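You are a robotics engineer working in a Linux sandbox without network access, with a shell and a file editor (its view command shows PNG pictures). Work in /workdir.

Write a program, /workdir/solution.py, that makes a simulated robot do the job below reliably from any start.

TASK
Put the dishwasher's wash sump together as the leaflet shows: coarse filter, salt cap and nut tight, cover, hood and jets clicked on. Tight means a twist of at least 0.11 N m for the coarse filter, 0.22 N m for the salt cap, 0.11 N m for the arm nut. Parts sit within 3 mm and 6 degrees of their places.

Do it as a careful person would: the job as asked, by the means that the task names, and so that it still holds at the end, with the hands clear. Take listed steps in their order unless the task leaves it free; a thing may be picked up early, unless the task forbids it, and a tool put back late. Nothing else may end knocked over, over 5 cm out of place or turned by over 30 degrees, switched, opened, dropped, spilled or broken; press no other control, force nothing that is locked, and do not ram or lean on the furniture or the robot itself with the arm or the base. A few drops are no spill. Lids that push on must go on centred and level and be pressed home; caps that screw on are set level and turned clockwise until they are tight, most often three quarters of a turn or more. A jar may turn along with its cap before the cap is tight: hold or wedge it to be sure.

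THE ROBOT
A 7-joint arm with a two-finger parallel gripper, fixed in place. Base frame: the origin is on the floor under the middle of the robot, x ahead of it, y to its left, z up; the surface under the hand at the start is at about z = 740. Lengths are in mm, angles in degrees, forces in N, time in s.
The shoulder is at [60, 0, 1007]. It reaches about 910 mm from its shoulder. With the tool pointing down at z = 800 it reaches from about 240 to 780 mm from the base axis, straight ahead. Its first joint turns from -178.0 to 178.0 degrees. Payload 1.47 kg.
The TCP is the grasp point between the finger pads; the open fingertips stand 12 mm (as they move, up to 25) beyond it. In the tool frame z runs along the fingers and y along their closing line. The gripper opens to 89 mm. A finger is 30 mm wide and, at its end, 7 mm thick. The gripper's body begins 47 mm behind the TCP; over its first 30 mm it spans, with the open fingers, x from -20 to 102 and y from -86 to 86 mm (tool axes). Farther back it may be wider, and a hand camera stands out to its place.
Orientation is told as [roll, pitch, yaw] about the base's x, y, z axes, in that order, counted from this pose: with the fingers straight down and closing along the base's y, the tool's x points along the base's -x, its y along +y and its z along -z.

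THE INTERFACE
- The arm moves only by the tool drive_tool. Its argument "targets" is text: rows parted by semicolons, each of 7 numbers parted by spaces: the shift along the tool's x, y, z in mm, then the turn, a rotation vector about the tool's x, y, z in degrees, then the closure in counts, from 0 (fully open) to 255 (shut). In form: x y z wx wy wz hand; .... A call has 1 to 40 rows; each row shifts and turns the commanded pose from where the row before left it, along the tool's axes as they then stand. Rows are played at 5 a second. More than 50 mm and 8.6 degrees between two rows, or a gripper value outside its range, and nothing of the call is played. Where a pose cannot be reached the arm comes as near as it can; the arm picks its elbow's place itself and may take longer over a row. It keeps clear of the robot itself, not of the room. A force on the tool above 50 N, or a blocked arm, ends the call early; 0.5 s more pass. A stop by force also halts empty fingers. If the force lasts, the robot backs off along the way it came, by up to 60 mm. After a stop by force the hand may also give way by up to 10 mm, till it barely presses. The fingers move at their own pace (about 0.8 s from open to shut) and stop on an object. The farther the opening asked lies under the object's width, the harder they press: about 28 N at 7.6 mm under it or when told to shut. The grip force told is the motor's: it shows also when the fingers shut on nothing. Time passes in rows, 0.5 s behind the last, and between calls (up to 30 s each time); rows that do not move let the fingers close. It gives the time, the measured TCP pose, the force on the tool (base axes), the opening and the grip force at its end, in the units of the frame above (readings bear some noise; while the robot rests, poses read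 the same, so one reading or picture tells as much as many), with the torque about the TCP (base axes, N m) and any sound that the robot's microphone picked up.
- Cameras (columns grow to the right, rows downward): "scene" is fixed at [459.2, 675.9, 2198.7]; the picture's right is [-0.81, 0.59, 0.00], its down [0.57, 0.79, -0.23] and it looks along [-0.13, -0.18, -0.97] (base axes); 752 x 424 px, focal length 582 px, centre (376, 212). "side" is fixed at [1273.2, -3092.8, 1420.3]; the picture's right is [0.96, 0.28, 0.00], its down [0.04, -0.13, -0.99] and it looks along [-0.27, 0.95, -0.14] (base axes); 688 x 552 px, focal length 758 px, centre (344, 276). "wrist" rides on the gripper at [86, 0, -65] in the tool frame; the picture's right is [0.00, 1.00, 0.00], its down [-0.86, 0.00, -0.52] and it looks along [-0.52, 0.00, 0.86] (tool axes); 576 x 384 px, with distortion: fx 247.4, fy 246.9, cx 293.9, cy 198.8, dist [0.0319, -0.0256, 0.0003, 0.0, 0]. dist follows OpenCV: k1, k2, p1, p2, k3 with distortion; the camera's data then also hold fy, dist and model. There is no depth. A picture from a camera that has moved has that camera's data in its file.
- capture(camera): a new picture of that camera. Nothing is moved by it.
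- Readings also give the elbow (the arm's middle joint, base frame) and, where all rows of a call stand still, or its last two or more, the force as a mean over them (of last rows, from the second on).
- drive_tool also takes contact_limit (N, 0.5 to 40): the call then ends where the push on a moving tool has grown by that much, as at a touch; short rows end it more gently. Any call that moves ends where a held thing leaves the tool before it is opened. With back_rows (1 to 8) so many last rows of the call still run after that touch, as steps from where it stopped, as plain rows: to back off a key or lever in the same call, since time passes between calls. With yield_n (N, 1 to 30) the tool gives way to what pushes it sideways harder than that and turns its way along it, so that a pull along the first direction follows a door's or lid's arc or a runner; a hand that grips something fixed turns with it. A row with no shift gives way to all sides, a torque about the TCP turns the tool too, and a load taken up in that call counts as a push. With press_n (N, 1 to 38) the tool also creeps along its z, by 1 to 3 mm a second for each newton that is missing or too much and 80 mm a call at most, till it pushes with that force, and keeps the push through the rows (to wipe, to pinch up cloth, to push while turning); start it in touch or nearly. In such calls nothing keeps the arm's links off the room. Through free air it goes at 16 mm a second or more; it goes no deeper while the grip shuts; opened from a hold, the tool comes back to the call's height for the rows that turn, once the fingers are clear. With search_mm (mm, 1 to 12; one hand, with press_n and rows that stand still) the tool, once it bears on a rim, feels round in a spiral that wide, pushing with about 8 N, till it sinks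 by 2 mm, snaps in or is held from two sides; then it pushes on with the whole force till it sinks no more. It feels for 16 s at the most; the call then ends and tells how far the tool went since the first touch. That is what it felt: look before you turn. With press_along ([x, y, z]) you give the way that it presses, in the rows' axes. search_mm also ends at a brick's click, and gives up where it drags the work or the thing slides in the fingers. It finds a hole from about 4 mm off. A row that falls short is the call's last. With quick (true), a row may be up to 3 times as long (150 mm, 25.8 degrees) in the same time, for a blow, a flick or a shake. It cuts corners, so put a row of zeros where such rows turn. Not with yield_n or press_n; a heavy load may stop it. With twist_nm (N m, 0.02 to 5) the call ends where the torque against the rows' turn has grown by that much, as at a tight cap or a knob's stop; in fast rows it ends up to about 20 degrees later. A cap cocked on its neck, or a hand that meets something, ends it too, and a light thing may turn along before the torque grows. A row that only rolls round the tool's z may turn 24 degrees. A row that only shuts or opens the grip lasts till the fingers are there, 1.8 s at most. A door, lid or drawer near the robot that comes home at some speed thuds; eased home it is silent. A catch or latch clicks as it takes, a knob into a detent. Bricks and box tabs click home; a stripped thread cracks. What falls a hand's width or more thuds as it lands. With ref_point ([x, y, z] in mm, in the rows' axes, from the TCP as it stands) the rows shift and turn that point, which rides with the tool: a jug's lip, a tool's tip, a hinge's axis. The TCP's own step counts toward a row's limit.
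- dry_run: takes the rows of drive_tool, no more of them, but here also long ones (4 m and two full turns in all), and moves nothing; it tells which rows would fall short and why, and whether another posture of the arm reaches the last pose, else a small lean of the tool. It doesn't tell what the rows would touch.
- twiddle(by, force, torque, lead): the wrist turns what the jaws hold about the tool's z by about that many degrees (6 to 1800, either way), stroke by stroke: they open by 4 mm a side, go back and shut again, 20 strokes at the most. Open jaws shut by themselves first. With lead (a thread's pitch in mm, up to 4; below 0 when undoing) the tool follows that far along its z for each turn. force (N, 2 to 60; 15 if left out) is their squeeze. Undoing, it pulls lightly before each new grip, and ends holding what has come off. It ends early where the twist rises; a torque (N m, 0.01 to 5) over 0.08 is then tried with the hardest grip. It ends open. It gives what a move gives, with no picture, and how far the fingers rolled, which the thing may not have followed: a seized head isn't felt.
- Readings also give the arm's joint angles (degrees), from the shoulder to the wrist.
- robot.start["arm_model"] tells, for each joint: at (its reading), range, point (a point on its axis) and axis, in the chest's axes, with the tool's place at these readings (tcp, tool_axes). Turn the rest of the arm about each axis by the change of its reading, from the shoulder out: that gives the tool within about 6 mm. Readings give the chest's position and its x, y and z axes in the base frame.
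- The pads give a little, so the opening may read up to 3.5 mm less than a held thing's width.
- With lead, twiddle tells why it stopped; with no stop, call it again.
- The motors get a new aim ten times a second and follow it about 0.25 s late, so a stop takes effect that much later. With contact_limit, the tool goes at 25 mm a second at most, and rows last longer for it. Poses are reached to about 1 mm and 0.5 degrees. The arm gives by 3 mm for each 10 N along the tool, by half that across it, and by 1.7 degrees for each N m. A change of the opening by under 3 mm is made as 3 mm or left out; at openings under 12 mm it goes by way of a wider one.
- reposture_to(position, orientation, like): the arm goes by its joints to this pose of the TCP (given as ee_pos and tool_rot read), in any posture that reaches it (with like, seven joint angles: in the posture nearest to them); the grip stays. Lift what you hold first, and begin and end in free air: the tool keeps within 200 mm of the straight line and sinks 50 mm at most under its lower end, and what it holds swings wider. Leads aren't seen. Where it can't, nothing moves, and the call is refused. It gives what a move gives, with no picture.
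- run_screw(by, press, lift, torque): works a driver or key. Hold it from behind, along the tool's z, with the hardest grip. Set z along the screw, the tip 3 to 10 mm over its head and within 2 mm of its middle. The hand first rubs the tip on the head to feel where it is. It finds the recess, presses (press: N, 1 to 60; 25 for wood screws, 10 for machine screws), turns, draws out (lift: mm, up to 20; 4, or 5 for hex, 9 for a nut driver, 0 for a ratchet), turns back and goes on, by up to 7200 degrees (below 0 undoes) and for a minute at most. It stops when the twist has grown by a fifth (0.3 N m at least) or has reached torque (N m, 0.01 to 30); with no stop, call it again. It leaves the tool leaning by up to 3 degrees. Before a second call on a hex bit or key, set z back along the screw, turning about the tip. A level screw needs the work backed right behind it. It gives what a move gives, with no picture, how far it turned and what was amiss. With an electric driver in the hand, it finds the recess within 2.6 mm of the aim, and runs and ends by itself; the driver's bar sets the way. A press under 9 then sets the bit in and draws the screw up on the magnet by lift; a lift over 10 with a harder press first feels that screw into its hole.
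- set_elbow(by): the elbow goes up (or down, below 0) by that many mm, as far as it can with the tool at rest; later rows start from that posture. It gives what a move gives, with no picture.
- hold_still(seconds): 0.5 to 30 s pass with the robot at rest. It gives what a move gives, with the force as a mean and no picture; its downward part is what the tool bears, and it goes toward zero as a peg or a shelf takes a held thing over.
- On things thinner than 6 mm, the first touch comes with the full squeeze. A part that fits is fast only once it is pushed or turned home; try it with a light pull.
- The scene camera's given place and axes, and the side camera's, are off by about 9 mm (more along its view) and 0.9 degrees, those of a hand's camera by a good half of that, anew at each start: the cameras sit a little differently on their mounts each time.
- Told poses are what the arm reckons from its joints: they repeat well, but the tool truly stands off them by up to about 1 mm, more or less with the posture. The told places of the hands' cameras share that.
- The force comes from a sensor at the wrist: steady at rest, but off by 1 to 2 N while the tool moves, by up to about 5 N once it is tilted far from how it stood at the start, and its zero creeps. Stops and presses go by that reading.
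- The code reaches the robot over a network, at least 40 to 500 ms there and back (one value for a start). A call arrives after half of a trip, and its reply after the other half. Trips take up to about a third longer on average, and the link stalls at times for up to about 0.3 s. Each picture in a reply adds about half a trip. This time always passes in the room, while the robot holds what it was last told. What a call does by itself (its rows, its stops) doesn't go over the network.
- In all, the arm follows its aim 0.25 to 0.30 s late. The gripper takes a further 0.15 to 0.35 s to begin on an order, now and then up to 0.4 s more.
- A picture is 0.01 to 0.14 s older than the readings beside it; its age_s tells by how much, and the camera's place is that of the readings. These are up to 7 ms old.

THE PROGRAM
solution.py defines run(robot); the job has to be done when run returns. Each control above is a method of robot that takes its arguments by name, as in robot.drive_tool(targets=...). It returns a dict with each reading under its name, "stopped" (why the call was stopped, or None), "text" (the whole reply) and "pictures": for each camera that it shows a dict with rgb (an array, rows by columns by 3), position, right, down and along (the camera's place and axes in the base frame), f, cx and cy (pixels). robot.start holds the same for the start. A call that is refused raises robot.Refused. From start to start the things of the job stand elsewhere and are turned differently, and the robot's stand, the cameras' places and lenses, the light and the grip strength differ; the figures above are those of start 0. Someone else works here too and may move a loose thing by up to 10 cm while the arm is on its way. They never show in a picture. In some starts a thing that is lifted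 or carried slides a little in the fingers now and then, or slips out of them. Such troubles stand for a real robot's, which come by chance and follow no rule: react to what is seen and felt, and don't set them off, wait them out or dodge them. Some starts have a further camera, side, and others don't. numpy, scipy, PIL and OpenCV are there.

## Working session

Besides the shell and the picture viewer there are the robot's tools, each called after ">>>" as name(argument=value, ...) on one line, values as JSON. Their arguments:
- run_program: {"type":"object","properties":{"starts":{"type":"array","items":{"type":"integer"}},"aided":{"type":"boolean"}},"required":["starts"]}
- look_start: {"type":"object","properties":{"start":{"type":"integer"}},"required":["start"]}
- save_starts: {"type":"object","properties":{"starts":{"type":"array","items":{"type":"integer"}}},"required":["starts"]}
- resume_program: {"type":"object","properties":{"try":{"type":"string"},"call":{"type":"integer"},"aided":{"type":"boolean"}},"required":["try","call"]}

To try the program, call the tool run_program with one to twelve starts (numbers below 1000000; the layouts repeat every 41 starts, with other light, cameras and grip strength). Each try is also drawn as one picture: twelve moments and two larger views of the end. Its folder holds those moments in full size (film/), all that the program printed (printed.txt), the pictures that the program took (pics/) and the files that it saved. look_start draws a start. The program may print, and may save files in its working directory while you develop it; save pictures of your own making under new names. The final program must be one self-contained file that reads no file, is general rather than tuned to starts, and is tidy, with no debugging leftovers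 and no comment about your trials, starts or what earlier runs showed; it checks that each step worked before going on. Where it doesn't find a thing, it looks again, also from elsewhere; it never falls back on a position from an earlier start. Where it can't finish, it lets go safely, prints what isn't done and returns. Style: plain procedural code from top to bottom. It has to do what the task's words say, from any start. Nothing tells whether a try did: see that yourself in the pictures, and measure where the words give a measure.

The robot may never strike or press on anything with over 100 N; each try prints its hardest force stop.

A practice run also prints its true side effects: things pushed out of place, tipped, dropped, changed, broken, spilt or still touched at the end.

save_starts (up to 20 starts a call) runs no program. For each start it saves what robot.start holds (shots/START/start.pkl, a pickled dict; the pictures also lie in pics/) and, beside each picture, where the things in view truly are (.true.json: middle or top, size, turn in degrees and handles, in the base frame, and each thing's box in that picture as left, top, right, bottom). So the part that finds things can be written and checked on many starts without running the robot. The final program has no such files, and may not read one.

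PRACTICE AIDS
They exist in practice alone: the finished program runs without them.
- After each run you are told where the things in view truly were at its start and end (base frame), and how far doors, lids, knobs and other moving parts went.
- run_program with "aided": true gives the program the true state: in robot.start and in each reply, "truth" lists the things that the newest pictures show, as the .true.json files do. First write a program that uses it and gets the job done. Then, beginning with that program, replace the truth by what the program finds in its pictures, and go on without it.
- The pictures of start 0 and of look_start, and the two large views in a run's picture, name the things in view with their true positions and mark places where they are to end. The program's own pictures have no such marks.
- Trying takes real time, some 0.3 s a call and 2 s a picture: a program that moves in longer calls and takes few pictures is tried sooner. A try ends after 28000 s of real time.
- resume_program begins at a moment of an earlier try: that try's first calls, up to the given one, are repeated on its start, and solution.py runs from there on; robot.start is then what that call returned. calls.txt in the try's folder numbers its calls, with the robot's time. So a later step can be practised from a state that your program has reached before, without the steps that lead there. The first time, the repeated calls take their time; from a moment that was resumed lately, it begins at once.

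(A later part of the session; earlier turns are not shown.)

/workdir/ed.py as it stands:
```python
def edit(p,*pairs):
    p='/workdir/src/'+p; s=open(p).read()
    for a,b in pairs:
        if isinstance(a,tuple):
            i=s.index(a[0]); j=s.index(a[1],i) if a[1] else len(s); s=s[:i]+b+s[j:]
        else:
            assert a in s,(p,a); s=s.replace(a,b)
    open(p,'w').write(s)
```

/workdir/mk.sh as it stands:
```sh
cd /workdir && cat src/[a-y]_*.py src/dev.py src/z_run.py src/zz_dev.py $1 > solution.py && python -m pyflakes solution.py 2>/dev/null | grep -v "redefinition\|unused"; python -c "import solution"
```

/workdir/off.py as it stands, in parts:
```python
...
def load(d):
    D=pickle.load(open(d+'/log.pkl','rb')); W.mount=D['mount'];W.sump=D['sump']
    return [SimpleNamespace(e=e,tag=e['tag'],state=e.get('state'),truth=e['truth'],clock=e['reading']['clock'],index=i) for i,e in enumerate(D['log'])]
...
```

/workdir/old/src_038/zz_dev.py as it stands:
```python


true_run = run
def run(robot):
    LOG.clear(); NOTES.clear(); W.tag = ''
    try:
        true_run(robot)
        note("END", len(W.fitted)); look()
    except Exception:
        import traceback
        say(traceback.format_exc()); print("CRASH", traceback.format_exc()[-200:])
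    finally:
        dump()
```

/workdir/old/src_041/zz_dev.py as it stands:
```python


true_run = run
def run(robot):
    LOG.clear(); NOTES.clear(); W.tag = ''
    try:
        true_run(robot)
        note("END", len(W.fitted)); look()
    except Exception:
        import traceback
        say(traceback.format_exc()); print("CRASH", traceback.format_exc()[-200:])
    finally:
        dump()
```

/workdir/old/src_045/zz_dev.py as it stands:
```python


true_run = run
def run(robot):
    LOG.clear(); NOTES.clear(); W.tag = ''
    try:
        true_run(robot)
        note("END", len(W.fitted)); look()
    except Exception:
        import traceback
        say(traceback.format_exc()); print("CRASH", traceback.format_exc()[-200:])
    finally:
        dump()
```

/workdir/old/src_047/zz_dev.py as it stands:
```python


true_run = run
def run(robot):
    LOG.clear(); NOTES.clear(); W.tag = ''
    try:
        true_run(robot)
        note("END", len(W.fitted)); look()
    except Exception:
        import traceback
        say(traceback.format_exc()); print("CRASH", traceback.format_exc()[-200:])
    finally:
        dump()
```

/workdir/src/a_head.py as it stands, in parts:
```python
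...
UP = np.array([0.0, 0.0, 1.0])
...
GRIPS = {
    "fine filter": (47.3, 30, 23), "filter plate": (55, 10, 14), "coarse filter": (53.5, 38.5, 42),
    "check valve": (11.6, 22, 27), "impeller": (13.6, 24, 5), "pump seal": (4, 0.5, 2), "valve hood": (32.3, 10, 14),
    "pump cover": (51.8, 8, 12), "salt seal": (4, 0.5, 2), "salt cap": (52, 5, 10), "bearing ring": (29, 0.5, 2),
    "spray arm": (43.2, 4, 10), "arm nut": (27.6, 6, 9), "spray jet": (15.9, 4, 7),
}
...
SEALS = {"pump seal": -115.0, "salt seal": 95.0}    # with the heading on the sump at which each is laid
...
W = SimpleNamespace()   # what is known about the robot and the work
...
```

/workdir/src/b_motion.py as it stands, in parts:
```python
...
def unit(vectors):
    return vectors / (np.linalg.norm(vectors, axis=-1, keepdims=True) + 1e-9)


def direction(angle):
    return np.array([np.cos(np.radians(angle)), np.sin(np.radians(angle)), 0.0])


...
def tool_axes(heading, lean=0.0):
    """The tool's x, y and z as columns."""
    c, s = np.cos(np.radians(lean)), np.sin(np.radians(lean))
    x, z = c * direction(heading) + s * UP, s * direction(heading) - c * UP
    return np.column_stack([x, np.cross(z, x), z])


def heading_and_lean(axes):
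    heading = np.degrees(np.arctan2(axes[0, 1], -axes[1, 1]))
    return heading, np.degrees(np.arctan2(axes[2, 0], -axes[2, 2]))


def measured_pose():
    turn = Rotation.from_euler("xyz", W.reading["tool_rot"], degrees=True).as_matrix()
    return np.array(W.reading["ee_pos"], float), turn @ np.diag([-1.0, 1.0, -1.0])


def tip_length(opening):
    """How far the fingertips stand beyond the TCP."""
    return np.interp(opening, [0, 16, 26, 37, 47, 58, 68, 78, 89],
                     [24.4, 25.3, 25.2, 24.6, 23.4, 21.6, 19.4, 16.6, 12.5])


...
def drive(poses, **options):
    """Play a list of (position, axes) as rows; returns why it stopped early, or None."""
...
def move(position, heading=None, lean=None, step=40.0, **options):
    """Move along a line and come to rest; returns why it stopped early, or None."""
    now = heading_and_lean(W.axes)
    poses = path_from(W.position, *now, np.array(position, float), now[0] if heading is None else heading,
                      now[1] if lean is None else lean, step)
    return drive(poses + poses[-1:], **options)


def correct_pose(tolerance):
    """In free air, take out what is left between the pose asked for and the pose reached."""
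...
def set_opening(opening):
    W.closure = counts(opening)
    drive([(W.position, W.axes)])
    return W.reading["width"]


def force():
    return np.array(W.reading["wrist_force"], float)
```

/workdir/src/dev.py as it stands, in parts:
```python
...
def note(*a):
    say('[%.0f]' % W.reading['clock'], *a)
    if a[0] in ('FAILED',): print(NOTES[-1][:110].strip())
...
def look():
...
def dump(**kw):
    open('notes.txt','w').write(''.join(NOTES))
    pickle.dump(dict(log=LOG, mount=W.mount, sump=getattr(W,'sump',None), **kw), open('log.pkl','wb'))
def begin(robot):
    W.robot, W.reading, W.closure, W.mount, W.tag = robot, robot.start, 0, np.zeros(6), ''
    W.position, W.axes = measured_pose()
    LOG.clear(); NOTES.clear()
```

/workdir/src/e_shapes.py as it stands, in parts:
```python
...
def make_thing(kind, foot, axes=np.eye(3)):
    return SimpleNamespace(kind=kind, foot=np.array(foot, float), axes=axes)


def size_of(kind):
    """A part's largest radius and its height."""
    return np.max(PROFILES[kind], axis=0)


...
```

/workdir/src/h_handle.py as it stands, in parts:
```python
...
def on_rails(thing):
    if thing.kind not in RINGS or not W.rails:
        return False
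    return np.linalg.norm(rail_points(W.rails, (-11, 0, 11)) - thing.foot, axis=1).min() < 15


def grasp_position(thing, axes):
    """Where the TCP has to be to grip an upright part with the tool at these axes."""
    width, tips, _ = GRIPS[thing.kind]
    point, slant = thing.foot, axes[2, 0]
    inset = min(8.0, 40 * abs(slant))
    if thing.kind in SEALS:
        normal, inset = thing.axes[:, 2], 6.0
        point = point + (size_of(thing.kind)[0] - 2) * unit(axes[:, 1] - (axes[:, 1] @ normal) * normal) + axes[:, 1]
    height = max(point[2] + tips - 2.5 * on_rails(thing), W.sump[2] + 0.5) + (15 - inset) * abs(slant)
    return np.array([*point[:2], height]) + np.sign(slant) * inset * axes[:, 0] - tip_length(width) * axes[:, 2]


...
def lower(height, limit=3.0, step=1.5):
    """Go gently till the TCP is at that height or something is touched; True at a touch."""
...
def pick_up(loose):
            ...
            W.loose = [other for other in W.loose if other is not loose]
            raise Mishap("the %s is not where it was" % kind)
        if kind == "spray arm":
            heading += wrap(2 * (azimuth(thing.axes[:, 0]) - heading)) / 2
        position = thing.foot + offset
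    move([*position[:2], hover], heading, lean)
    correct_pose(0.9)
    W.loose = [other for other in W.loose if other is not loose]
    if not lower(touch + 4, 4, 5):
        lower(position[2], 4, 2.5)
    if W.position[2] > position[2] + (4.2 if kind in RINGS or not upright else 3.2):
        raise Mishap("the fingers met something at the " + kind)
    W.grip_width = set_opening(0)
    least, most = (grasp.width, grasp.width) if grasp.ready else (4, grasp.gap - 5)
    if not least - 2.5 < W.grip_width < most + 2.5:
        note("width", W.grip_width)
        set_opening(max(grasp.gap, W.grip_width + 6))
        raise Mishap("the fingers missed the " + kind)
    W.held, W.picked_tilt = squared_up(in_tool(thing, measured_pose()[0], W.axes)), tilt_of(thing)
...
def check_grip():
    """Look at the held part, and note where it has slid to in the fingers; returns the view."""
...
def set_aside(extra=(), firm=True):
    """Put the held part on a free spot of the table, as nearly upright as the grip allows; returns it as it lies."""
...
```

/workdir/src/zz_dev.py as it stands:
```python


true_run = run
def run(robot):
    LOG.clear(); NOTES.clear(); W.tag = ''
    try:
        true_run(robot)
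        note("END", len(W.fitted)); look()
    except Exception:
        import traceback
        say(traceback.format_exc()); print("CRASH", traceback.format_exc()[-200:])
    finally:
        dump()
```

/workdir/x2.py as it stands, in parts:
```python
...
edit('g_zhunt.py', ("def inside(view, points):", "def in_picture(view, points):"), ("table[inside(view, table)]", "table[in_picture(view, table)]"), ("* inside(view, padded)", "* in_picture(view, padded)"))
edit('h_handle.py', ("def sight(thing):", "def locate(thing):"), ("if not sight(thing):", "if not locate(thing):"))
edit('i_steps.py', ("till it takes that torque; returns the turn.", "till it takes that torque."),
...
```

```bash
cd /workdir; cat > e44.py <<'E'
def run(robot):
    import copy
    D=pickle.load(open('/workdir/runs/049_start131/log.pkl','rb'))
    e=[e for e in D['log'] if 'locate' in e['tag']][0]
    begin(robot)
    for k,y in copy.deepcopy(e['state']).items():
        if k not in ('position','axes'): setattr(W,k,y)
    W.position, W.axes = measured_pose()
    def rep(t):
        look(); T=[t for t in W.truth if t['name']=='pump seal'][0]
        print(t, W.reading['ee_pos'], W.reading['width'], W.reading['gripper_force'], W.reading['wrist_force'], T['centre'], T['tilt'])
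    rep('start')
    for o in (9,6,3,0):
        set_opening(o); rep('open %s'%o)
    drive(3*[(W.position,W.axes)]); rep('wait')
    lower(W.position[2]+8,12,4); rep('up')
    dump()
E
sh mk.sh e44.py
```

```text
(no output)
```

>>> resume_program(try="049_start131", call=66, aided=true)

```text
start 131: the program ran to its end; ended at 164 s after 13 calls; force stops 0; side effects: sump pump seal is still touched; picture: runs/050_start131/film.png
truly, at the start (base frame, mm): fine filter middle [421.0, 445.0, 763.0], turned -81.0 degrees; filter plate middle [72.0, 507.0, 749.0], turned -37.0 degrees; pump impeller middle [327.0, 589.0, 757.0], turned -126.0 degrees; pump seal middle [586.0, 292.0, 751.0], turned -55.0 degrees; salt seal middle [517.0, 243.0, 751.0], turned -55.0 degrees; bearing ring middle [455.0, 200.0, 751.0], turned -55.0 degrees; spray arm middle [215.0, 314.0, 752.0], turned -42.0 degrees; coarse filter middle [218.0, 613.0, 764.0], turned 10.0 degrees; pump cover middle [112.0, 605.0, 753.0], turned -138.0 degrees; valve hood middle [390.0, 126.0, 754.0], turned 168.0 degrees; salt cap middle [679.0, 344.0, 750.0], turned 15.0 degrees; arm nut middle [385.0, 205.0, 749.0], turned 90.0 degrees; spray jet middle [320.0, 133.0, 748.0], turned -173.0 degrees; spray jet middle [574.0, 217.0, 748.0], turned 131.0 degrees; spray jet middle [457.0, 269.0, 748.0], turned 37.0 degrees; plate hoop middle [585.0, 62.0, 798.0], turned 45.0 degrees
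truly, at the end (base frame, mm): fine filter middle [421.0, 445.0, 763.0], turned -81.0 degrees; filter plate middle [72.0, 507.0, 749.0], turned -37.0 degrees; pump impeller middle [327.0, 589.0, 757.0], turned -126.0 degrees; pump seal middle [585.0, 298.0, 761.0], turned -42.0 degrees; salt seal middle [517.0, 243.0, 751.0], turned -55.0 degrees; bearing ring middle [455.0, 200.0, 751.0], turned -55.0 degrees; spray arm middle [215.0, 314.0, 752.0], turned -42.0 degrees; coarse filter middle [218.0, 613.0, 764.0], turned 10.0 degrees; pump cover middle [112.0, 605.0, 753.0], turned -138.0 degrees; valve hood middle [390.0, 126.0, 754.0], turned 168.0 degrees; salt cap middle [679.0, 344.0, 750.0], turned 15.0 degrees; arm nut middle [385.0, 205.0, 749.0], turned 90.0 degrees; spray jet middle [574.0, 217.0, 748.0], turned 131.0 degrees; spray jet middle [457.0, 269.0, 748.0], turned 37.0 degrees; ring rest middle [521.0, 246.0, 744.0], turned -55.0 degrees; plate hoop middle [706.0, 182.0, 798.0], turned 45.0 degrees
start [561.4, 306.4, 776.9] 12.8 0.1 [-0.8, -1.0, -0.3] [586.0, 292.0, 751.0] 0
open 9 [561.5, 306.5, 777.1] 9.6 0.2 [-0.9, -1.0, -0.2] [586.0, 292.0, 751.0] 0
open 6 [561.5, 306.5, 777.1] 5.6 0.1 [-0.8, -1.1, -0.2] [584.0, 293.0, 751.0] 0
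open 3 [561.5, 306.5, 777.1] 4.0 6.4 [-0.8, -1.0, -0.1] [585.0, 297.0, 753.0] 7
open 0 [561.5, 306.5, 777.1] 4.0 6.1 [-0.7, -1.1, -0.2] [585.0, 298.0, 753.0] 7
wait [561.5, 306.5, 777.1] 4.0 6.6 [-0.8, -0.9, -0.1] [585.0, 298.0, 754.0] 7
up [561.6, 306.6, 784.5] 4.0 5.9 [-0.8, -1.0, -0.5] [585.0, 298.0, 761.0] 7
```

```bash
cd /workdir; sed -i 's/for o in (9,6,3,0):/for o in (0,):/' e44.py; sh mk.sh e44.py; grep -ah "pick pump seal" -A3 runs/0[34]*_start{8,49}/notes.txt | cut -c1-200
```

```text
[440] pick pump seal [ 118. -268.    9.] tilt 0 heading -146 lean 35 cost 1 width 4
[444] sight pump seal 0.8 
[458] in hand 0.30 -> 0.72 True [-6.2 -0.  -4.2] tilt 3 4.0  
[469] in hand 0.74 -> 0.76 True [ 0.2  0.  -0.8] tilt 6 4.0  
```

>>> resume_program(try="049_start131", call=66, aided=true)

```text
start 131: the program ran to its end; ended at 153 s after 7 calls; force stops 0; side effects: none; picture: runs/051_start131/film.png
truly, at the start (base frame, mm): fine filter middle [421.0, 445.0, 763.0], turned -81.0 degrees; filter plate middle [72.0, 507.0, 749.0], turned -37.0 degrees; pump impeller middle [327.0, 589.0, 757.0], turned -126.0 degrees; pump seal middle [586.0, 292.0, 751.0], turned -55.0 degrees; salt seal middle [517.0, 243.0, 751.0], turned -55.0 degrees; bearing ring middle [455.0, 200.0, 751.0], turned -55.0 degrees; spray arm middle [215.0, 314.0, 752.0], turned -42.0 degrees; coarse filter middle [218.0, 613.0, 764.0], turned 10.0 degrees; pump cover middle [112.0, 605.0, 753.0], turned -138.0 degrees; valve hood middle [390.0, 126.0, 754.0], turned 168.0 degrees; salt cap middle [679.0, 344.0, 750.0], turned 15.0 degrees; arm nut middle [385.0, 205.0, 749.0], turned 90.0 degrees; spray jet middle [320.0, 133.0, 748.0], turned -173.0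 degrees; spray jet middle [574.0, 217.0, 748.0], turned 131.0 degrees; spray jet middle [457.0, 269.0, 748.0], turned 37.0 degrees; plate hoop middle [585.0, 62.0, 798.0], turned 45.0 degrees
truly, at the end (base frame, mm): fine filter middle [421.0, 445.0, 763.0], turned -81.0 degrees; filter plate middle [72.0, 507.0, 749.0], turned -37.0 degrees; pump impeller middle [327.0, 589.0, 757.0], turned -126.0 degrees; pump seal middle [590.0, 306.0, 749.0], turned -18.0 degrees; salt seal middle [517.0, 243.0, 751.0], turned -55.0 degrees; bearing ring middle [455.0, 200.0, 751.0], turned -55.0 degrees; spray arm middle [215.0, 314.0, 752.0], turned -42.0 degrees; coarse filter middle [218.0, 613.0, 764.0], turned 10.0 degrees; pump cover middle [112.0, 605.0, 753.0], turned -138.0 degrees; valve hood middle [390.0, 126.0, 754.0], turned 168.0 degrees; salt cap middle [679.0, 344.0, 750.0], turned 15.0 degrees; arm nut middle [385.0, 205.0, 749.0], turned 90.0 degrees; spray jet middle [574.0, 217.0, 748.0], turned 131.0 degrees; spray jet middle [457.0, 269.0, 748.0], turned 37.0 degrees; ring rest middle [521.0, 246.0, 744.0], turned -55.0 degrees; plate hoop middle [706.0, 182.0, 798.0], turned 45.0 degrees
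start [561.4, 306.4, 776.9] 12.8 0.1 [-0.8, -1.0, -0.3] [586.0, 292.0, 751.0] 0
open 0 [561.5, 306.5, 777.1] 0.0 22.7 [-0.8, -1.1, -0.2] [590.0, 306.0, 749.0] 15
wait [561.5, 306.5, 777.1] 0.0 22.5 [-0.9, -1.0, -0.2] [590.0, 306.0, 749.0] 15
up [562.4, 306.8, 784.5] 0.0 22.7 [-0.8, -0.9, -0.4] [590.0, 306.0, 749.0] 15
```

```bash
cd /workdir; ls runs/050_start131/pics runs/051_start131/pics | grep wrist.png | tr '\n' ' '; python - <<'E'
import cv2,glob,numpy as np
ims=[]
for R in ('050','051'):
    fs=sorted(glob.glob('runs/%s_start131/pics/*_wrist.png'%R))
    fs=fs[-7:] if R=='050' else fs[-3:-2]
    for f in fs:
        im=cv2.resize(cv2.imread(f)[130:300,200:370],None,fx=2.2,fy=2.2,interpolation=cv2.INTER_CUBIC); cv2.putText(im,R+' '+f.split('/')[-1][:3],(5,25),0,0.8,(0,255,255),2); ims.append(im)
cv2.imwrite('m.png',np.vstack([np.hstack(ims[:4]),np.hstack(ims[4:8])]))
E
```

```text
083_wrist.png 086_wrist.png 088_wrist.png 090_wrist.png 093_wrist.png 095_wrist.png 097_wrist.png 084_wrist.png 086_wrist.png 088_wrist.png 091_wrist.png 
```

View /workdir/m.png

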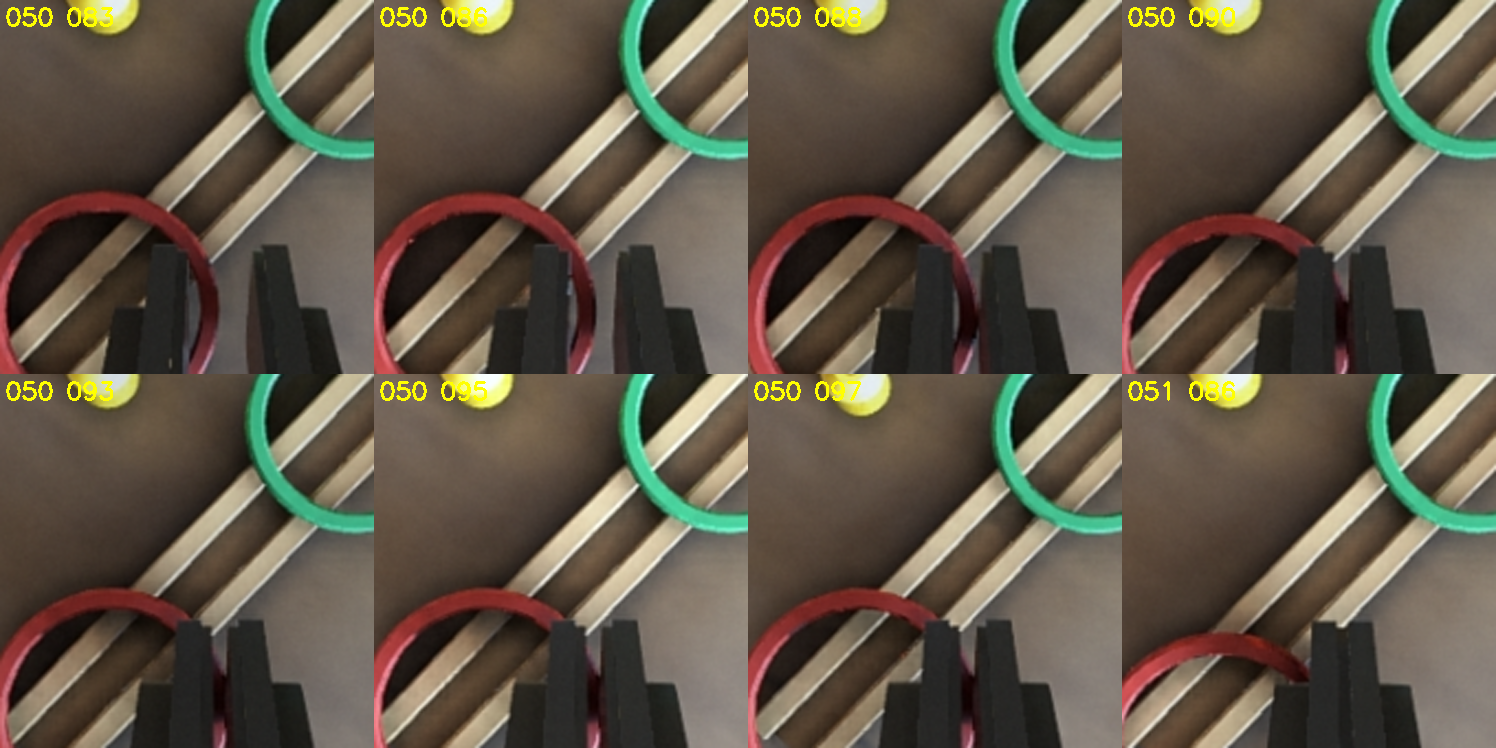

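```bash
cd /workdir; cat > e44.py <<'E'
def run(robot):
    import copy
    D=pickle.load(open('/workdir/runs/049_start131/log.pkl','rb'))
    e=[e for e in D['log'] if 'locate' in e['tag']][0]
    begin(robot)
    for k,y in copy.deepcopy(e['state']).items():
        if k not in ('position','axes'): setattr(W,k,y)
    W.position, W.axes = measured_pose()
    def rep(t):
        look(); T=[t for t in W.truth if t['name']=='pump seal'][0]
        print(t, W.reading['width'], W.reading['gripper_force'], T['centre'], T['tilt'], end=' | ')
    heading, lean = heading_and_lean(W.axes)
    for S in ((6,0),(3,0),(2,),(7,3),(5,0),(1,),(0,)):
        T=[t for t in (look(), W.truth)[1] if t['name']=='pump seal'][0]
        if T['tilt']>2: print('tilted'); break
        thing=make_thing('pump seal',np.array(T['centre'])-2*UP)
        move(W.position+8*UP); p=grasp_position(thing,tool_axes(heading,lean)); move(p+8*UP); lower(p[2],4,2.5)
        print(T['centre'],end=' ')
        for o in S:
            set_opening(o); rep('open %s'%o)
        drive(3*[(W.position,W.axes)]); rep('wait')
        if W.reading['width']>2:
            move(W.position+(np.array([586,292,0])-np.array([t for t in W.truth if t['name']=='pump seal'][0]['centre']))*[1,1,0])
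        set_opening(12.5); print()
    dump()
E
sh mk.sh e44.py
```

```text
(no output)
```

>>> resume_program(try="049_start131", call=66, aided=true)

```text
start 131: the program ran to its end; ended at 173 s after 25 calls; force stops 0; side effects: none; picture: runs/052_start131/film.png
truly, at the start (base frame, mm): fine filter middle [421.0, 445.0, 763.0], turned -81.0 degrees; filter plate middle [72.0, 507.0, 749.0], turned -37.0 degrees; pump impeller middle [327.0, 589.0, 757.0], turned -126.0 degrees; pump seal middle [586.0, 292.0, 751.0], turned -55.0 degrees; salt seal middle [517.0, 243.0, 751.0], turned -55.0 degrees; bearing ring middle [455.0, 200.0, 751.0], turned -55.0 degrees; spray arm middle [215.0, 314.0, 752.0], turned -42.0 degrees; coarse filter middle [218.0, 613.0, 764.0], turned 10.0 degrees; pump cover middle [112.0, 605.0, 753.0], turned -138.0 degrees; valve hood middle [390.0, 126.0, 754.0], turned 168.0 degrees; salt cap middle [679.0, 344.0, 750.0], turned 15.0 degrees; arm nut middle [385.0, 205.0, 749.0], turned 90.0 degrees; spray jet middle [320.0, 133.0, 748.0], turned -173.0 degrees; spray jet middle [574.0, 217.0, 748.0], turned 131.0 degrees; spray jet middle [457.0, 269.0, 748.0], turned 37.0 degrees; plate hoop middle [585.0, 62.0, 798.0], turned 45.0 degrees
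truly, at the end (base frame, mm): fine filter middle [421.0, 445.0, 763.0], turned -81.0 degrees; filter plate middle [72.0, 507.0, 749.0], turned -37.0 degrees; pump impeller middle [327.0, 589.0, 757.0], turned -126.0 degrees; pump seal middle [585.0, 293.0, 750.0], turned -15.0 degrees; salt seal middle [514.0, 236.0, 751.0], turned -56.0 degrees; bearing ring middle [451.0, 195.0, 751.0], turned -56.0 degrees; spray arm middle [215.0, 314.0, 752.0], turned -42.0 degrees; coarse filter middle [218.0, 613.0, 764.0], turned 10.0 degrees; pump cover middle [112.0, 605.0, 753.0], turned -138.0 degrees; valve hood middle [390.0, 126.0, 754.0], turned 168.0 degrees; salt cap middle [679.0, 344.0, 750.0], turned 15.0 degrees; arm nut middle [385.0, 205.0, 749.0], turned 90.0 degrees; spray jet middle [574.0, 217.0, 748.0], turned 131.0 degrees; spray jet middle [457.0, 269.0, 748.0], turned 37.0 degrees; ring rest middle [518.0, 239.0, 744.0], turned -56.0 degrees; plate hoop middle [682.0, 158.0, 798.0], turned 45.0 degrees
[586.0, 292.0, 751.0] open 6 5.6 0.2 [586.0, 293.0, 751.0] 0 | open 0 4.0 25.4 [588.0, 302.0, 751.0] 2 | wait 4.0 25.6 [588.0, 302.0, 751.0] 2 | 
[588.0, 290.0, 751.0] open 3 4.0 25.9 [590.0, 296.0, 751.0] 3 | open 0 4.0 25.3 [590.0, 296.0, 751.0] 3 | wait 4.0 26.3 [590.0, 296.0, 751.0] 3 | 
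tilted
```

```bash
cd /workdir; cat > e44.py <<'E'
def grasp_position(thing, axes):
    width, tips, _ = GRIPS[thing.kind]
    point, slant = thing.foot, axes[2, 0]
    normal, inset = thing.axes[:, 2], W.inset
    point = point + (size_of(thing.kind)[0] - 2) * unit(axes[:, 1] - (axes[:, 1] @ normal) * normal) + axes[:, 1]
    height = max(point[2] + tips - 2.5 * on_rails(thing), W.sump[2] + 0.5) + (15 - inset) * abs(slant)
    return np.array([*point[:2], height]) + np.sign(slant) * inset * axes[:, 0] - tip_length(width) * axes[:, 2]

def run(robot):
    import copy
    D=pickle.load(open('/workdir/runs/049_start131/log.pkl','rb'))
    e=[e for e in D['log'] if 'locate' in e['tag']][0]
    begin(robot)
    for k,y in copy.deepcopy(e['state']).items():
        if k not in ('position','axes'): setattr(W,k,y)
    W.position, W.axes = measured_pose()
    def true():
        look(); T=[t for t in W.truth if t['name']=='pump seal'][0]
        return np.array(T['centre']), T['tilt']
    heading, lean = heading_and_lean(W.axes); axes=tool_axes(heading,lean); home=np.array([586,292,751.])
    first=True
    for where,V in (('rails',[(13,(0,))]*2+[(15,(0,))]*2+[(10,(0,))]*2+[(13,(6,3))]*2),
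                    ('table',[(13,(0,))]*3+[(15,(0,))]*3+[(10,(0,))]*2+[(13,(6,3))]*2+[(6,(6,3))]*2+[(6,(0,))]*2)):
      for n,(W.inset,S) in enumerate(V):
        c,tilt=true()
        if tilt>5: print('tilted'); return
        thing=make_thing('pump seal',c-2*UP)
        move(W.position+12*UP); p=grasp_position(thing,axes); move([*p[:2],W.position[2]]); correct_pose(0.9); lower(p[2],4,2.5)
        for o in S: w=set_opening(o)
        f=W.reading['gripper_force']; c2,t2=true()
        move(W.position+12*UP); c3,t3=true()
        print(where,W.inset,S,'w',w,'F',f,'slide %.0f'%((c2-c)@direction(heading)),'rise',c3[2]-c[2],'tilt',t3)
        if where=='rails' and n==len(V)-1: home=np.array([540,345,742.])
        if w>2:
            move(W.position+(home-c3)*[1,1,0]); lower(max(W.position[2]-(c3-home)[2],p[2]-7.5),3,2.5)
        set_opening(12.5)
    dump()
E
sh mk.sh e44.py
```

```text
(no output)
```

>>> resume_program(try="049_start131", call=66, aided=true)

```text
start 131: the program ran to its end; ended at 447 s after 237 calls; force stops 0; side effects: none; picture: runs/053_start131/film.png
truly, at the start (base frame, mm): fine filter middle [421.0, 445.0, 763.0], turned -81.0 degrees; filter plate middle [72.0, 507.0, 749.0], turned -37.0 degrees; pump impeller middle [327.0, 589.0, 757.0], turned -126.0 degrees; pump seal middle [586.0, 292.0, 751.0], turned -55.0 degrees; salt seal middle [517.0, 243.0, 751.0], turned -55.0 degrees; bearing ring middle [455.0, 200.0, 751.0], turned -55.0 degrees; spray arm middle [215.0, 314.0, 752.0], turned -42.0 degrees; coarse filter middle [218.0, 613.0, 764.0], turned 10.0 degrees; pump cover middle [112.0, 605.0, 753.0], turned -138.0 degrees; valve hood middle [390.0, 126.0, 754.0], turned 168.0 degrees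; salt cap middle [679.0, 344.0, 750.0], turned 15.0 degrees; arm nut middle [385.0, 205.0, 749.0], turned 90.0 degrees; spray jet middle [320.0, 133.0, 748.0], turned -173.0 degrees; spray jet middle [574.0, 217.0, 748.0], turned 131.0 degrees; spray jet middle [457.0, 269.0, 748.0], turned 37.0 degrees; plate hoop middle [585.0, 62.0, 798.0], turned 45.0 degrees
truly, at the end (base frame, mm): fine filter middle [421.0, 445.0, 763.0], turned -81.0 degrees; filter plate middle [72.0, 507.0, 749.0], turned -37.0 degrees; pump impeller middle [327.0, 589.0, 757.0], turned -126.0 degrees; pump seal middle [538.0, 347.0, 742.0], turned -61.0 degrees; salt seal middle [510.0, 242.0, 751.0], turned -56.0 degrees; bearing ring middle [447.0, 201.0, 751.0], turned -56.0 degrees; spray arm middle [215.0, 314.0, 752.0], turned -42.0 degrees; coarse filter middle [218.0, 613.0, 764.0], turned 10.0 degrees; pump cover middle [112.0, 605.0, 753.0], turned -138.0 degrees; valve hood middle [390.0, 126.0, 754.0], turned 168.0 degrees; salt cap middle [679.0, 344.0, 750.0], turned 15.0 degrees; arm nut middle [385.0, 205.0, 749.0], turned 90.0 degrees; spray jet middle [574.0, 217.0, 748.0], turned 131.0 degrees; spray jet middle [457.0, 269.0, 748.0], turned 37.0 degrees; ring rest middle [515.0, 245.0, 744.0], turned -56.0 degrees; sump leaflet middle [535.0, 619.0, 873.0], turned -38.0 degrees
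rails 13 (0,) w 4.0 F 25.2 slide 0 rise 12.0 tilt 3
rails 13 (0,) w 4.0 F 26.6 slide 0 rise 11.0 tilt 0
rails 15 (0,) w 4.0 F 25.7 slide 0 rise 11.0 tilt 1
rails 15 (0,) w 4.0 F 25.4 slide 0 rise 11.0 tilt 1
rails 10 (0,) w 4.0 F 26.0 slide -1 rise 13.0 tilt 7
rails 10 (0,) w 4.0 F 25.7 slide 0 rise 12.0 tilt 1
rails 13 (6, 3) w 4.8 F 26.0 slide 0 rise 12.0 tilt 6
rails 13 (6, 3) w 4.8 F 19.2 slide -1 rise 12.0 tilt 8
table 13 (0,) w 0.0 F 22.0 slide 0 rise 0.0 tilt 0
table 13 (0,) w 3.2 F 24.9 slide 0 rise 12.0 tilt 0
table 13 (0,) w 0.0 F 22.2 slide 1 rise 0.0 tilt 0
table 15 (0,) w 0.0 F 22.3 slide 0 rise 0.0 tilt 0
table 15 (0,) w 0.0 F 21.9 slide 0 rise 0.0 tilt 0
table 15 (0,) w 0.0 F 21.9 slide 0 rise 0.0 tilt 0
table 10 (0,) w 0.0 F 22.2 slide 0 rise 0.0 tilt 0
table 10 (0,) w 3.5 F 25.1 slide 0 rise 12.0 tilt 0
table 13 (6, 3) w 4.0 F 0.0 slide 0 rise 0.0 tilt 0
table 13 (6, 3) w 8.3 F 0.1 slide 0 rise 12.0 tilt 0
table 6 (6, 3) w 4.0 F 0.4 slide 0 rise 0.0 tilt 0
table 6 (6, 3) w 3.5 F 20.0 slide -1 rise 0.0 tilt 0
table 6 (0,) w 0.0 F 21.6 slide 0 rise 0.0 tilt 0
table 6 (0,) w 0.0 F 21.6 slide 0 rise 0.0 tilt 0
```

```bash
cd /workdir; python - <<'E'
from ed import edit
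edit('h_handle.py',("normal, inset = thing.axes[:, 2], 6.0","normal, inset = thing.axes[:, 2], 13.0"),
("""    if not lower(touch + 4, 4, 5):
        lower(position[2], 4, 2.5)
""","""    to_touch = kind in SEALS and not on_rails(thing)    # it lies too flat to leave a gap under the fingers
    if not lower(touch + 4, 4, 5):
        lower(position[2] - 3 * to_touch, 4, 2.5)
    note("down at", round(W.position[2] - position[2], 1), force())
"""))
E
cat > e45.py <<'E'
STEPS = [STEPS[5], STEPS[8]]
TRIES = 3
true_fetch = fetch
def fetch(kind):
    if kind not in W.done:
        W.done.append(kind)
        true_fetch(kind); check_grip(); set_aside()
        true_fetch(kind); check_grip(); set_aside()
    true_fetch(kind)
W.done = []
E
sh mk.sh e45.py
```

```text
(no output)
```

>>> run_program(starts=[131,139,122,127])

```text
start 131: the program ran to its end; ended at 474 s after 242 calls; force stops 0; side effects: none; picture: runs/054_start131/film.png
truly, at the start (base frame, mm): fine filter middle [421.0, 445.0, 763.0], turned -81.0 degrees; filter plate middle [72.0, 507.0, 749.0], turned -37.0 degrees; pump impeller middle [327.0, 589.0, 757.0], turned -126.0 degrees; pump seal middle [586.0, 292.0, 751.0], turned -55.0 degrees; salt seal middle [517.0, 243.0, 751.0], turned -55.0 degrees; bearing ring middle [455.0, 200.0, 751.0], turned -55.0 degrees; spray arm middle [215.0, 314.0, 752.0], turned -42.0 degrees; coarse filter middle [218.0, 613.0, 764.0], turned 10.0 degrees; pump cover middle [112.0, 605.0, 753.0], turned -138.0 degrees; valve hood middle [390.0, 126.0, 754.0], turned 168.0 degrees; salt cap middle [679.0, 344.0, 750.0], turned 15.0 degrees; arm nut middle [385.0, 205.0, 749.0], turned 90.0 degrees; spray jet middle [320.0, 133.0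, 748.0], turned -173.0 degrees; spray jet middle [574.0, 217.0, 748.0], turned 131.0 degrees; spray jet middle [457.0, 269.0, 748.0], turned 37.0 degrees; plate hoop middle [585.0, 62.0, 798.0], turned 45.0 degrees
truly, at the end (base frame, mm): fine filter middle [421.0, 445.0, 763.0], turned -81.0 degrees; filter plate middle [72.0, 507.0, 749.0], turned -37.0 degrees; pump impeller middle [327.0, 589.0, 757.0], turned -126.0 degrees; pump seal middle [301.0, 348.0, 764.0], turned -47.0 degrees; check valve middle [147.0, 296.0, 756.0], turned 140.0 degrees; salt seal middle [394.0, 372.0, 768.0], turned -42.0 degrees; bearing ring middle [455.0, 200.0, 751.0], turned -55.0 degrees; spray arm middle [215.0, 314.0, 752.0], turned -42.0 degrees; coarse filter middle [218.0, 613.0, 764.0], turned 10.0 degrees; pump cover middle [112.0, 605.0, 753.0], turned -138.0 degrees; valve hood middle [390.0, 126.0, 754.0], turned 168.0 degrees; salt cap middle [679.0, 344.0, 750.0], turned 15.0 degrees; arm nut middle [385.0, 205.0, 749.0], turned 90.0 degrees; spray jet middle [574.0, 217.0, 748.0], turned 131.0 degrees; spray jet middle [457.0, 269.0, 748.0], turned 37.0 degrees; ring rest middle [520.0, 246.0, 744.0], turned -55.0 degrees
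The sump is put together.

start 139: the program ran to its end; ended at 496 s after 271 calls; force stops 0; side effects: none; picture: runs/054_start139/film.png
truly, at the start (base frame, mm): fine filter middle [540.0, 277.0, 763.0], turned -167.0 degrees; filter plate middle [330.0, 285.0, 749.0], turned 75.0 degrees; pump impeller middle [430.0, 256.0, 757.0], turned -114.0 degrees; pump seal middle [585.0, -171.0, 751.0], turned -93.0 degrees; check valve middle [545.0, 71.0, 756.0], turned 108.0 degrees; salt seal middle [500.0, -167.0, 751.0], turned -93.0 degrees; bearing ring middle [425.0, -163.0, 751.0], turned -93.0 degrees; spray arm middle [313.0, 55.0, 752.0], turned -90.0 degrees; coarse filter middle [554.0, 164.0, 764.0], turned 54.0 degrees; pump cover middle [516.0, 354.0, 753.0], turned -112.0 degrees; valve hood middle [344.0, -215.0, 754.0], turned 52.0 degrees; salt cap middle [435.0, -245.0, 750.0], turned -17.0 degrees; arm nut middle [401.0, -105.0, 749.0], turned -164.0 degrees; spray jet middle [263.0, -111.0, 748.0], turned 36.0 degrees; spray jet middle [360.0, -59.0, 748.0], turned -49.0 degrees; plate hoop middle [408.0, -370.0, 798.0], turned 0.0 degrees
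truly, at the end (base frame, mm): fine filter middle [540.0, 277.0, 763.0], turned -167.0 degrees; filter plate middle [330.0, 285.0, 749.0], turned 75.0 degrees; pump impeller middle [430.0, 256.0, 757.0], turned -114.0 degrees; pump seal middle [409.0, 33.0, 764.0], turned -83.0 degrees; check valve middle [545.0, 71.0, 756.0], turned 108.0 degrees; salt seal middle [491.0, -15.0, 768.0], turned -84.0 degrees; bearing ring middle [425.0, -162.0, 751.0], turned -92.0 degrees; spray arm middle [313.0, 55.0, 752.0], turned -90.0 degrees; coarse filter middle [554.0, 164.0, 764.0], turned 54.0 degrees; pump cover middle [516.0, 354.0, 753.0], turned -112.0 degrees; valve hood middle [344.0, -215.0, 754.0], turned 52.0 degrees; salt cap middle [435.0, -245.0, 750.0], turned -17.0 degrees; spray jet middle [263.0, -111.0, 748.0], turned 36.0 degrees; spray jet middle [465.0, 183.0, 748.0], turned 127.0 degrees; sump leaflet middle [756.0, 78.0, 873.0], turned -81.0 degrees; ring rest middle [505.0, -165.0, 744.0], turned -92.0 degrees
The sump is put together.

start 122: the program ran to its end; ended at 458 s after 244 calls; force stops 0; side effects: none; picture: runs/054_start122/film.png
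truly, at the start (base frame, mm): fine filter middle [375.0, 628.0, 763.0], turned 100.0 degrees; filter plate middle [199.0, 537.0, 749.0], turned 129.0 degrees; pump impeller middle [625.0, 425.0, 757.0], turned -28.0 degrees; pump seal middle [681.0, 266.0, 751.0], turned -35.0 degrees; check valve middle [563.0, 66.0, 756.0], turned -92.0 degrees; salt seal middle [632.0, 196.0, 751.0], turned -35.0 degrees; bearing ring middle [589.0, 135.0, 751.0], turned -35.0 degrees; spray arm middle [318.0, 347.0, 752.0], turned -40.0 degrees; coarse filter middle [523.0, 514.0, 764.0], turned -17.0 degrees; pump cover middle [332.0, 493.0, 753.0], turned 56.0 degrees; valve hood middle [698.0, 169.0, 754.0], turned 55.0 degrees; salt cap middle [570.0, 264.0, 750.0], turned -27.0 degrees; arm nut middle [517.0, 223.0, 749.0], turned -114.0 degrees; spray jet middle [828.0, 372.0, 748.0], turned 146.0 degrees; spray jet middle [724.0, 211.0, 748.0], turned 33.0 degrees; spray jet middle [615.0, 342.0, 748.0], turned -52.0 degrees
truly, at the end (base frame, mm): fine filter middle [375.0, 628.0, 763.0], turned 100.0 degrees; filter plate middle [199.0, 537.0, 749.0], turned 129.0 degrees; pump impeller middle [625.0, 425.0, 757.0], turned -28.0 degrees; pump seal middle [443.0, 347.0, 764.0], turned 20.0 degrees; check valve middle [563.0, 66.0, 756.0], turned -92.0 degrees; salt seal middle [535.0, 372.0, 768.0], turned 4.0 degrees; bearing ring middle [590.0, 135.0, 751.0], turned -35.0 degrees; spray arm middle [318.0, 347.0, 752.0], turned -40.0 degrees; coarse filter middle [523.0, 514.0, 764.0], turned -17.0 degrees; pump cover middle [332.0, 493.0, 753.0], turned 56.0 degrees; valve hood middle [698.0, 169.0, 754.0], turned 55.0 degrees; salt cap middle [570.0, 264.0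, 750.0], turned -27.0 degrees; arm nut middle [517.0, 223.0, 749.0], turned -114.0 degrees; spray jet middle [828.0, 372.0, 748.0], turned 146.0 degrees; spray jet middle [724.0, 211.0, 748.0], turned 33.0 degrees; spray jet middle [615.0, 342.0, 748.0], turned -52.0 degrees
The sump is put together.

start 127: the program ran to its end; ended at 467 s after 241 calls; force stops 0; side effects: none; picture: runs/054_start127/film.png
truly, at the start (base frame, mm): fine filter middle [302.0, 571.0, 763.0], turned 173.0 degrees; filter plate middle [22.0, 519.0, 749.0], turned -121.0 degrees; pump seal middle [570.0, 305.0, 751.0], turned -33.0 degrees; check valve middle [453.0, 62.0, 756.0], turned 71.0 degrees; salt seal middle [523.0, 234.0, 751.0], turned -33.0 degrees; bearing ring middle [482.0, 171.0, 751.0], turned -33.0 degrees; spray arm middle [170.0, 316.0, 752.0], turned -50.0 degrees; coarse filter middle [355.0, 493.0, 764.0], turned -76.0 degrees; valve hood middle [378.0, 218.0, 754.0], turned -113.0 degrees; salt cap middle [316.0, 158.0, 750.0], turned -28.0 degrees; arm nut middle [646.0, 263.0, 749.0], turned -130.0 degrees; spray jet middle [562.0, 173.0, 748.0], turned 13.0 degrees; spray jet middle [420.0, 292.0, 748.0], turned -7.0 degrees; spray jet middle [406.0, 145.0, 748.0], turned -98.0 degrees; sump leaflet middle [479.0, 618.0, 873.0], turned -47.0 degrees; ring rest middle [526.0, 238.0, 744.0], turned -33.0 degrees
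truly, at the end (base frame, mm): fine filter middle [302.0, 571.0, 763.0], turned 173.0 degrees; filter plate middle [22.0, 519.0, 749.0], turned -121.0 degrees; pump impeller middle [161.0, 493.0, 757.0], turned 169.0 degrees; pump seal middle [301.0, 347.0, 764.0], turned 21.0 degrees; check valve middle [453.0, 62.0, 756.0], turned 71.0 degrees; salt seal middle [394.0, 372.0, 768.0], turned 4.0 degrees; bearing ring middle [482.0, 170.0, 751.0], turned -33.0 degrees; spray arm middle [170.0, 316.0, 752.0], turned -50.0 degrees; coarse filter middle [355.0, 493.0, 764.0], turned -76.0 degrees; pump cover middle [139.0, 601.0, 753.0], turned -67.0 degrees; valve hood middle [378.0, 218.0, 754.0], turned -113.0 degrees; salt cap middle [316.0, 158.0, 750.0], turned -28.0 degrees; arm nut middle [646.0, 263.0, 749.0], turned -130.0 degrees; spray jet middle [562.0, 173.0, 748.0], turned 13.0 degrees; spray jet middle [420.0, 292.0, 748.0], turned -7.0 degrees; spray jet middle [406.0, 145.0, 748.0], turned -98.0 degrees
The sump is put together.
```

```bash
cd /workdir; for s in 131 139 122 127; do echo "== $s"; grep -a "down at\|in hand\|seal off\|SEAL\|comb\|LOST\|width" runs/054_start$s/notes.txt | grep -av "pick" | cut -c1-90 | tr '\n' ';' | sed 's/  */ /g'; echo; done
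```

```text
== 131
[157] down at 0.0 [-0.5 -1.4 0.3];[161] in hand 0.73 -> 0.77 True [-1.2 -0.1 0.6] tilt 2 4.5 ;[206] down at -3.0 [-1.3 -1.9 3. ];[210] in hand 0.70 -> 0.74 True [-1. -0. 1.9] tilt 4 4.0 ;[255] down at -2.1 [-0.6 -1.2 0.4];[263] in hand 0.76 -> 0.78 True [-1.8 -0. 1.8] tilt 5 4.0 ;[276] in hand 0.79 -> 0.80 True [-0. -0.1 -0.2] tilt 4 4.0 ;[276] seal off by [-0.56 0.11 0. ];[282] in hand 0.79 -> 0.78 True [-0.2 -0.1 1. ] tilt 11 4.0 ;[282] seal off by [0.2 0.49 0. ];[288] in hand 0.77 -> 0.78 True [-0.7 -0.1 0.9] tilt 20 4.0 ;[288] seal off by [-0.2 -0.26 0. ];[295] SEAL down 559 astray 0 ;[312] down at 0.0 [ 0.6 2. -0.2];[315] in hand 0.38 -> 0.76 True [-2.7 -0. -2.9] tilt 0 4.0 ;[369] down at -3.0 [0.4 2. 1.9];[373] in hand 0.78 -> 0.79 True [ 0.5 -0. -0.4] tilt 1 4.0 ;[424] down at -3.0 [0.6 2.1 1.8];[431] in hand 0.73 -> 0.72 True [ 0.2 -0. -0.3] tilt 0 4.0 ;[442] in hand 0.73 -> 0.71 True [ 1.1 -0. -1.1] tilt 1 4.0 ;[442] seal off by [ 0.7 -0.96 -0. ];[448] in hand 0.69 -> 0.74 True [-0.5 -0. 1.6] tilt 6 4.0 ;[448] seal off by [ 0.74 0.15 -0. ];[455] in hand 0.74 -> 0.74 True [-0.7 -0. 0.2] tilt 4 4.0 ;[455] seal off by [-0.12 0.17 -0. ];[467] SEAL down 488 astray 0 ;
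== 139
[154] down at 0.0 [ 0.5 -0.8 0.9];[157] in hand 0.57 -> 0.75 True [ 1.7 -0.1 -1.8] tilt 2 4.4 ;[205] down at 0.0 [-0.2 0.3 -0.8];[208] in hand 0.74 -> 0.76 True [ 0. -0.1 0.9] tilt 2 4.1 ;[253] down at 0.2 [-0.2 0.4 -0.5];[262] in hand 0.58 -> 0.73 True [ 0.2 -0. -3.2] tilt 1 4.4 ;[273] in hand 0.74 -> 0.77 True [-0.7 -0. 0.4] tilt 3 4.4 ;[273] seal off by [ 0.02 -1.1 -0. ];[279] in hand 0.76 -> 0.78 True [-0.6 -0. 0.8] tilt 3 4.4 ;[279] seal off by [-0.27 -0.3 -0. ];[285] in hand 0.76 -> 0.75 True [ 0.7 -0. -0.7] tilt 3 4.4 ;[285] seal off by [ 0.64 0.49 -0. ];[291] in hand 0.75 -> 0.77 True [-0.5 -0. 0. ] tilt 4 4.4 ;[291] seal off by [ 0.24 -0.56 -0. ];[297] in hand 0.75 -> 0.75 True [-0.1 -0. 0.2] tilt 7 4.4 ;[297] seal off by [-0.58 0.47 -0. ];[303] in hand 0.74 -> 0.76 True [-0.2 -0. 0.9] tilt 6 4.4 ;[303] seal off by [ 0.34 0.36 -0. ];[312] SEAL down 542 astray 0 ;[328] down at 2.3 [-0.9 0.7 1.2];[331] in hand 0.74 -> 0.72 True [ 1.1 0. -1.3] tilt 4 4.1 ;[379] down at 0.2 [-0.9 0.2 1.9];[382] in hand 0.76 -> 0.76 True [ 0.7 -0. -0.2] tilt 1 4.1 ;[432] down at 0.0 [-1.1 0.8 1.7];[438] in hand 0.65 -> 0.71 True [0.5 0. 0.5] tilt 0 4.1 ;[449] in hand 0.72 -> 0.73 True [-1. -0. 0.8] tilt 1 4.1 ;[449] seal off by [-0.16 -0.7 0. ];[455] in hand 0.69 -> 0.72 True [ 1. -0. -0.9] tilt 2 4.1 ;[455] seal off by [-0.37 -0.06 -0. ];[461] in hand 0.73 -> 0.73 True [-0.3 -0. 0.6] tilt 2 4.1 ;[461] seal off by [-0.32 -0.18 -0. ];[467] in hand 0.72 -> 0.73 True [ 0.1 -0. 0.3] tilt 3 4.1 ;[467] seal off by [-0.44 -0.25 0. ];[473] in hand 0.74 -> 0.74 True [ 0.3 -0. -0.3] tilt 3 4.1 ;[473] seal off by [-0.07 -0.39 -0. ];[479] in hand 0.72 -> 0.74 True [ 0.1 -0. 0.4] tilt 3 4.1 ;[479] seal off by [0.28 0.08 0. ];[491] SEAL down 464 astray 0 ;
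== 122
[143] down at 0.0 [-0.2 0.1 1.6];[147] in hand 0.51 -> 0.77 True [-2.4 -0. -1. ] tilt 1 4.1 ;[190] down at -0.5 [-0.6 0.1 0.1];[193] in hand 0.51 -> 0.79 True [-0.8 -0. -3.6] tilt 3 4.1 ;[235] down at -0.6 [-0.5 -0.2 -0.1];[241] in hand 0.44 -> 0.75 True [-1.8 0. -3.5] tilt 1 4.1 ;[253] in hand 0.78 -> 0.78 True [-0.1 -0. 0. ] tilt 1 4.1 ;[253] seal off by [-0.39 0.7 -0. ];[259] in hand 0.78 -> 0.78 True [-0.3 -0. 0.2] tilt 0 4.1 ;[259] seal off by [ 0.12 -0.39 -0. ];[265] in hand 0.78 -> 0.79 True [-0.7 -0. 0.8] tilt 4 4.1 ;[265] seal off by [-0.1 -0.61 -0. ];[271] in hand 0.77 -> 0.79 True [-0.3 -0. -0.1] tilt 2 4.1 ;[271] seal off by [-0.05 -0.27 -0. ];[277] SEAL down 528 astray 0 ;[296] down at 0.0 [ 0.4 -0.2 -0.3];[299] in hand 0.39 -> 0.75 True [-1.9 -0. -1.1] tilt 2 4.3 ;[348] down at -0.5 [-0.2 -0.4 0. ];[351] in hand 0.62 -> 0.78 True [-2.7 -0. 0.2] tilt 4 4.1 ;[397] down at -0.6 [-0.4 -0.7 0.2];[405] in hand 0.66 -> 0.71 True [-0.2 0. -1. ] tilt 2 4.1 ;[414] in hand 0.67 -> 0.70 True [-0.6 0. -0.1] tilt 5 4.1 ;[414] seal off by [-0.39 0.38 -0. ];[420] in hand 0.73 -> 0.74 True [-0. 0. 0.] tilt 3 4.1 ;[420] seal off by [ 0.11 0.63 -0. ];[426] in hand 0.70 -> 0.72 True [-0.2 -0. -0.2] tilt 3 3.6 ;[426] seal off by [ 0.15 0.87 -0. ];[432] in hand 0.69 -> 0.68 True [-0.5 -0.1 0.6] tilt 3 3.6 ;[432] seal off by [-0.36 -0.36 0. ];[438] in hand 0.69 -> 0.71 True [-0.3 0. 0.2] tilt 3 3.6 ;[438] seal off by [-0.13 0.09 0. ];[452] SEAL down 480 astray 0 ;
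== 127
[156] down at 0.0 [ 1. -0.8 1.2];[159] in hand 0.68 -> 0.75 True [ 1.5 0. -0.5] tilt 1 4.3 ;[210] down at -0.1 [ 0.1 -0.6 1. ];[214] in hand 0.69 -> 0.73 True [-2. -0.1 0.7] tilt 7 3.9 ;[267] down at -0.2 [-0.2 -1. 1.1];[274] in hand 0.43 -> 0.75 True [-2.4 0. -1.2] tilt 3 3.9 ;[285] in hand 0.75 -> 0.76 True [-0.5 -0.1 0.6] tilt 4 3.9 ;[285] seal off by [-0.02 -0.17 0. ];[290] SEAL down 562 astray 0 ;[305] down at 0.0 [-0.3 -0.9 1.9];[308] in hand 0.44 -> 0.76 True [-1.7 -0. -3.1] tilt 1 3.9 ;[359] down at -0.7 [ 0.4 -0.7 -0.2];[362] in hand 0.62 -> 0.77 True [-1. -0. -1.4] tilt 2 3.9 ;[415] down at -0.4 [ 0.2 -0.9 0.2];[421] in hand 0.61 -> 0.68 True [0.8 0. 0.3] tilt 1 3.5 ;[431] in hand 0.62 -> 0.70 True [-0.1 -0. -1.7] tilt 1 3.5 ;[431] seal off by [-0.7 0.65 -0. ];[437] in hand 0.72 -> 0.71 True [-0.3 -0. 0.1] tilt 2 3.5 ;[437] seal off by [-0.07 -0.35 -0. ];[443] in hand 0.71 -> 0.72 True [-0.2 -0. 0.6] tilt 2 3.5 ;[443] seal off by [-0.12 0.42 -0. ];[449] in hand 0.73 -> 0.70 True [ 0. -0. 0.1] tilt 3 3.5 ;[449] seal off by [ 0.34 -0.02 -0. ];[461] SEAL down 494 astray 0 ;
```

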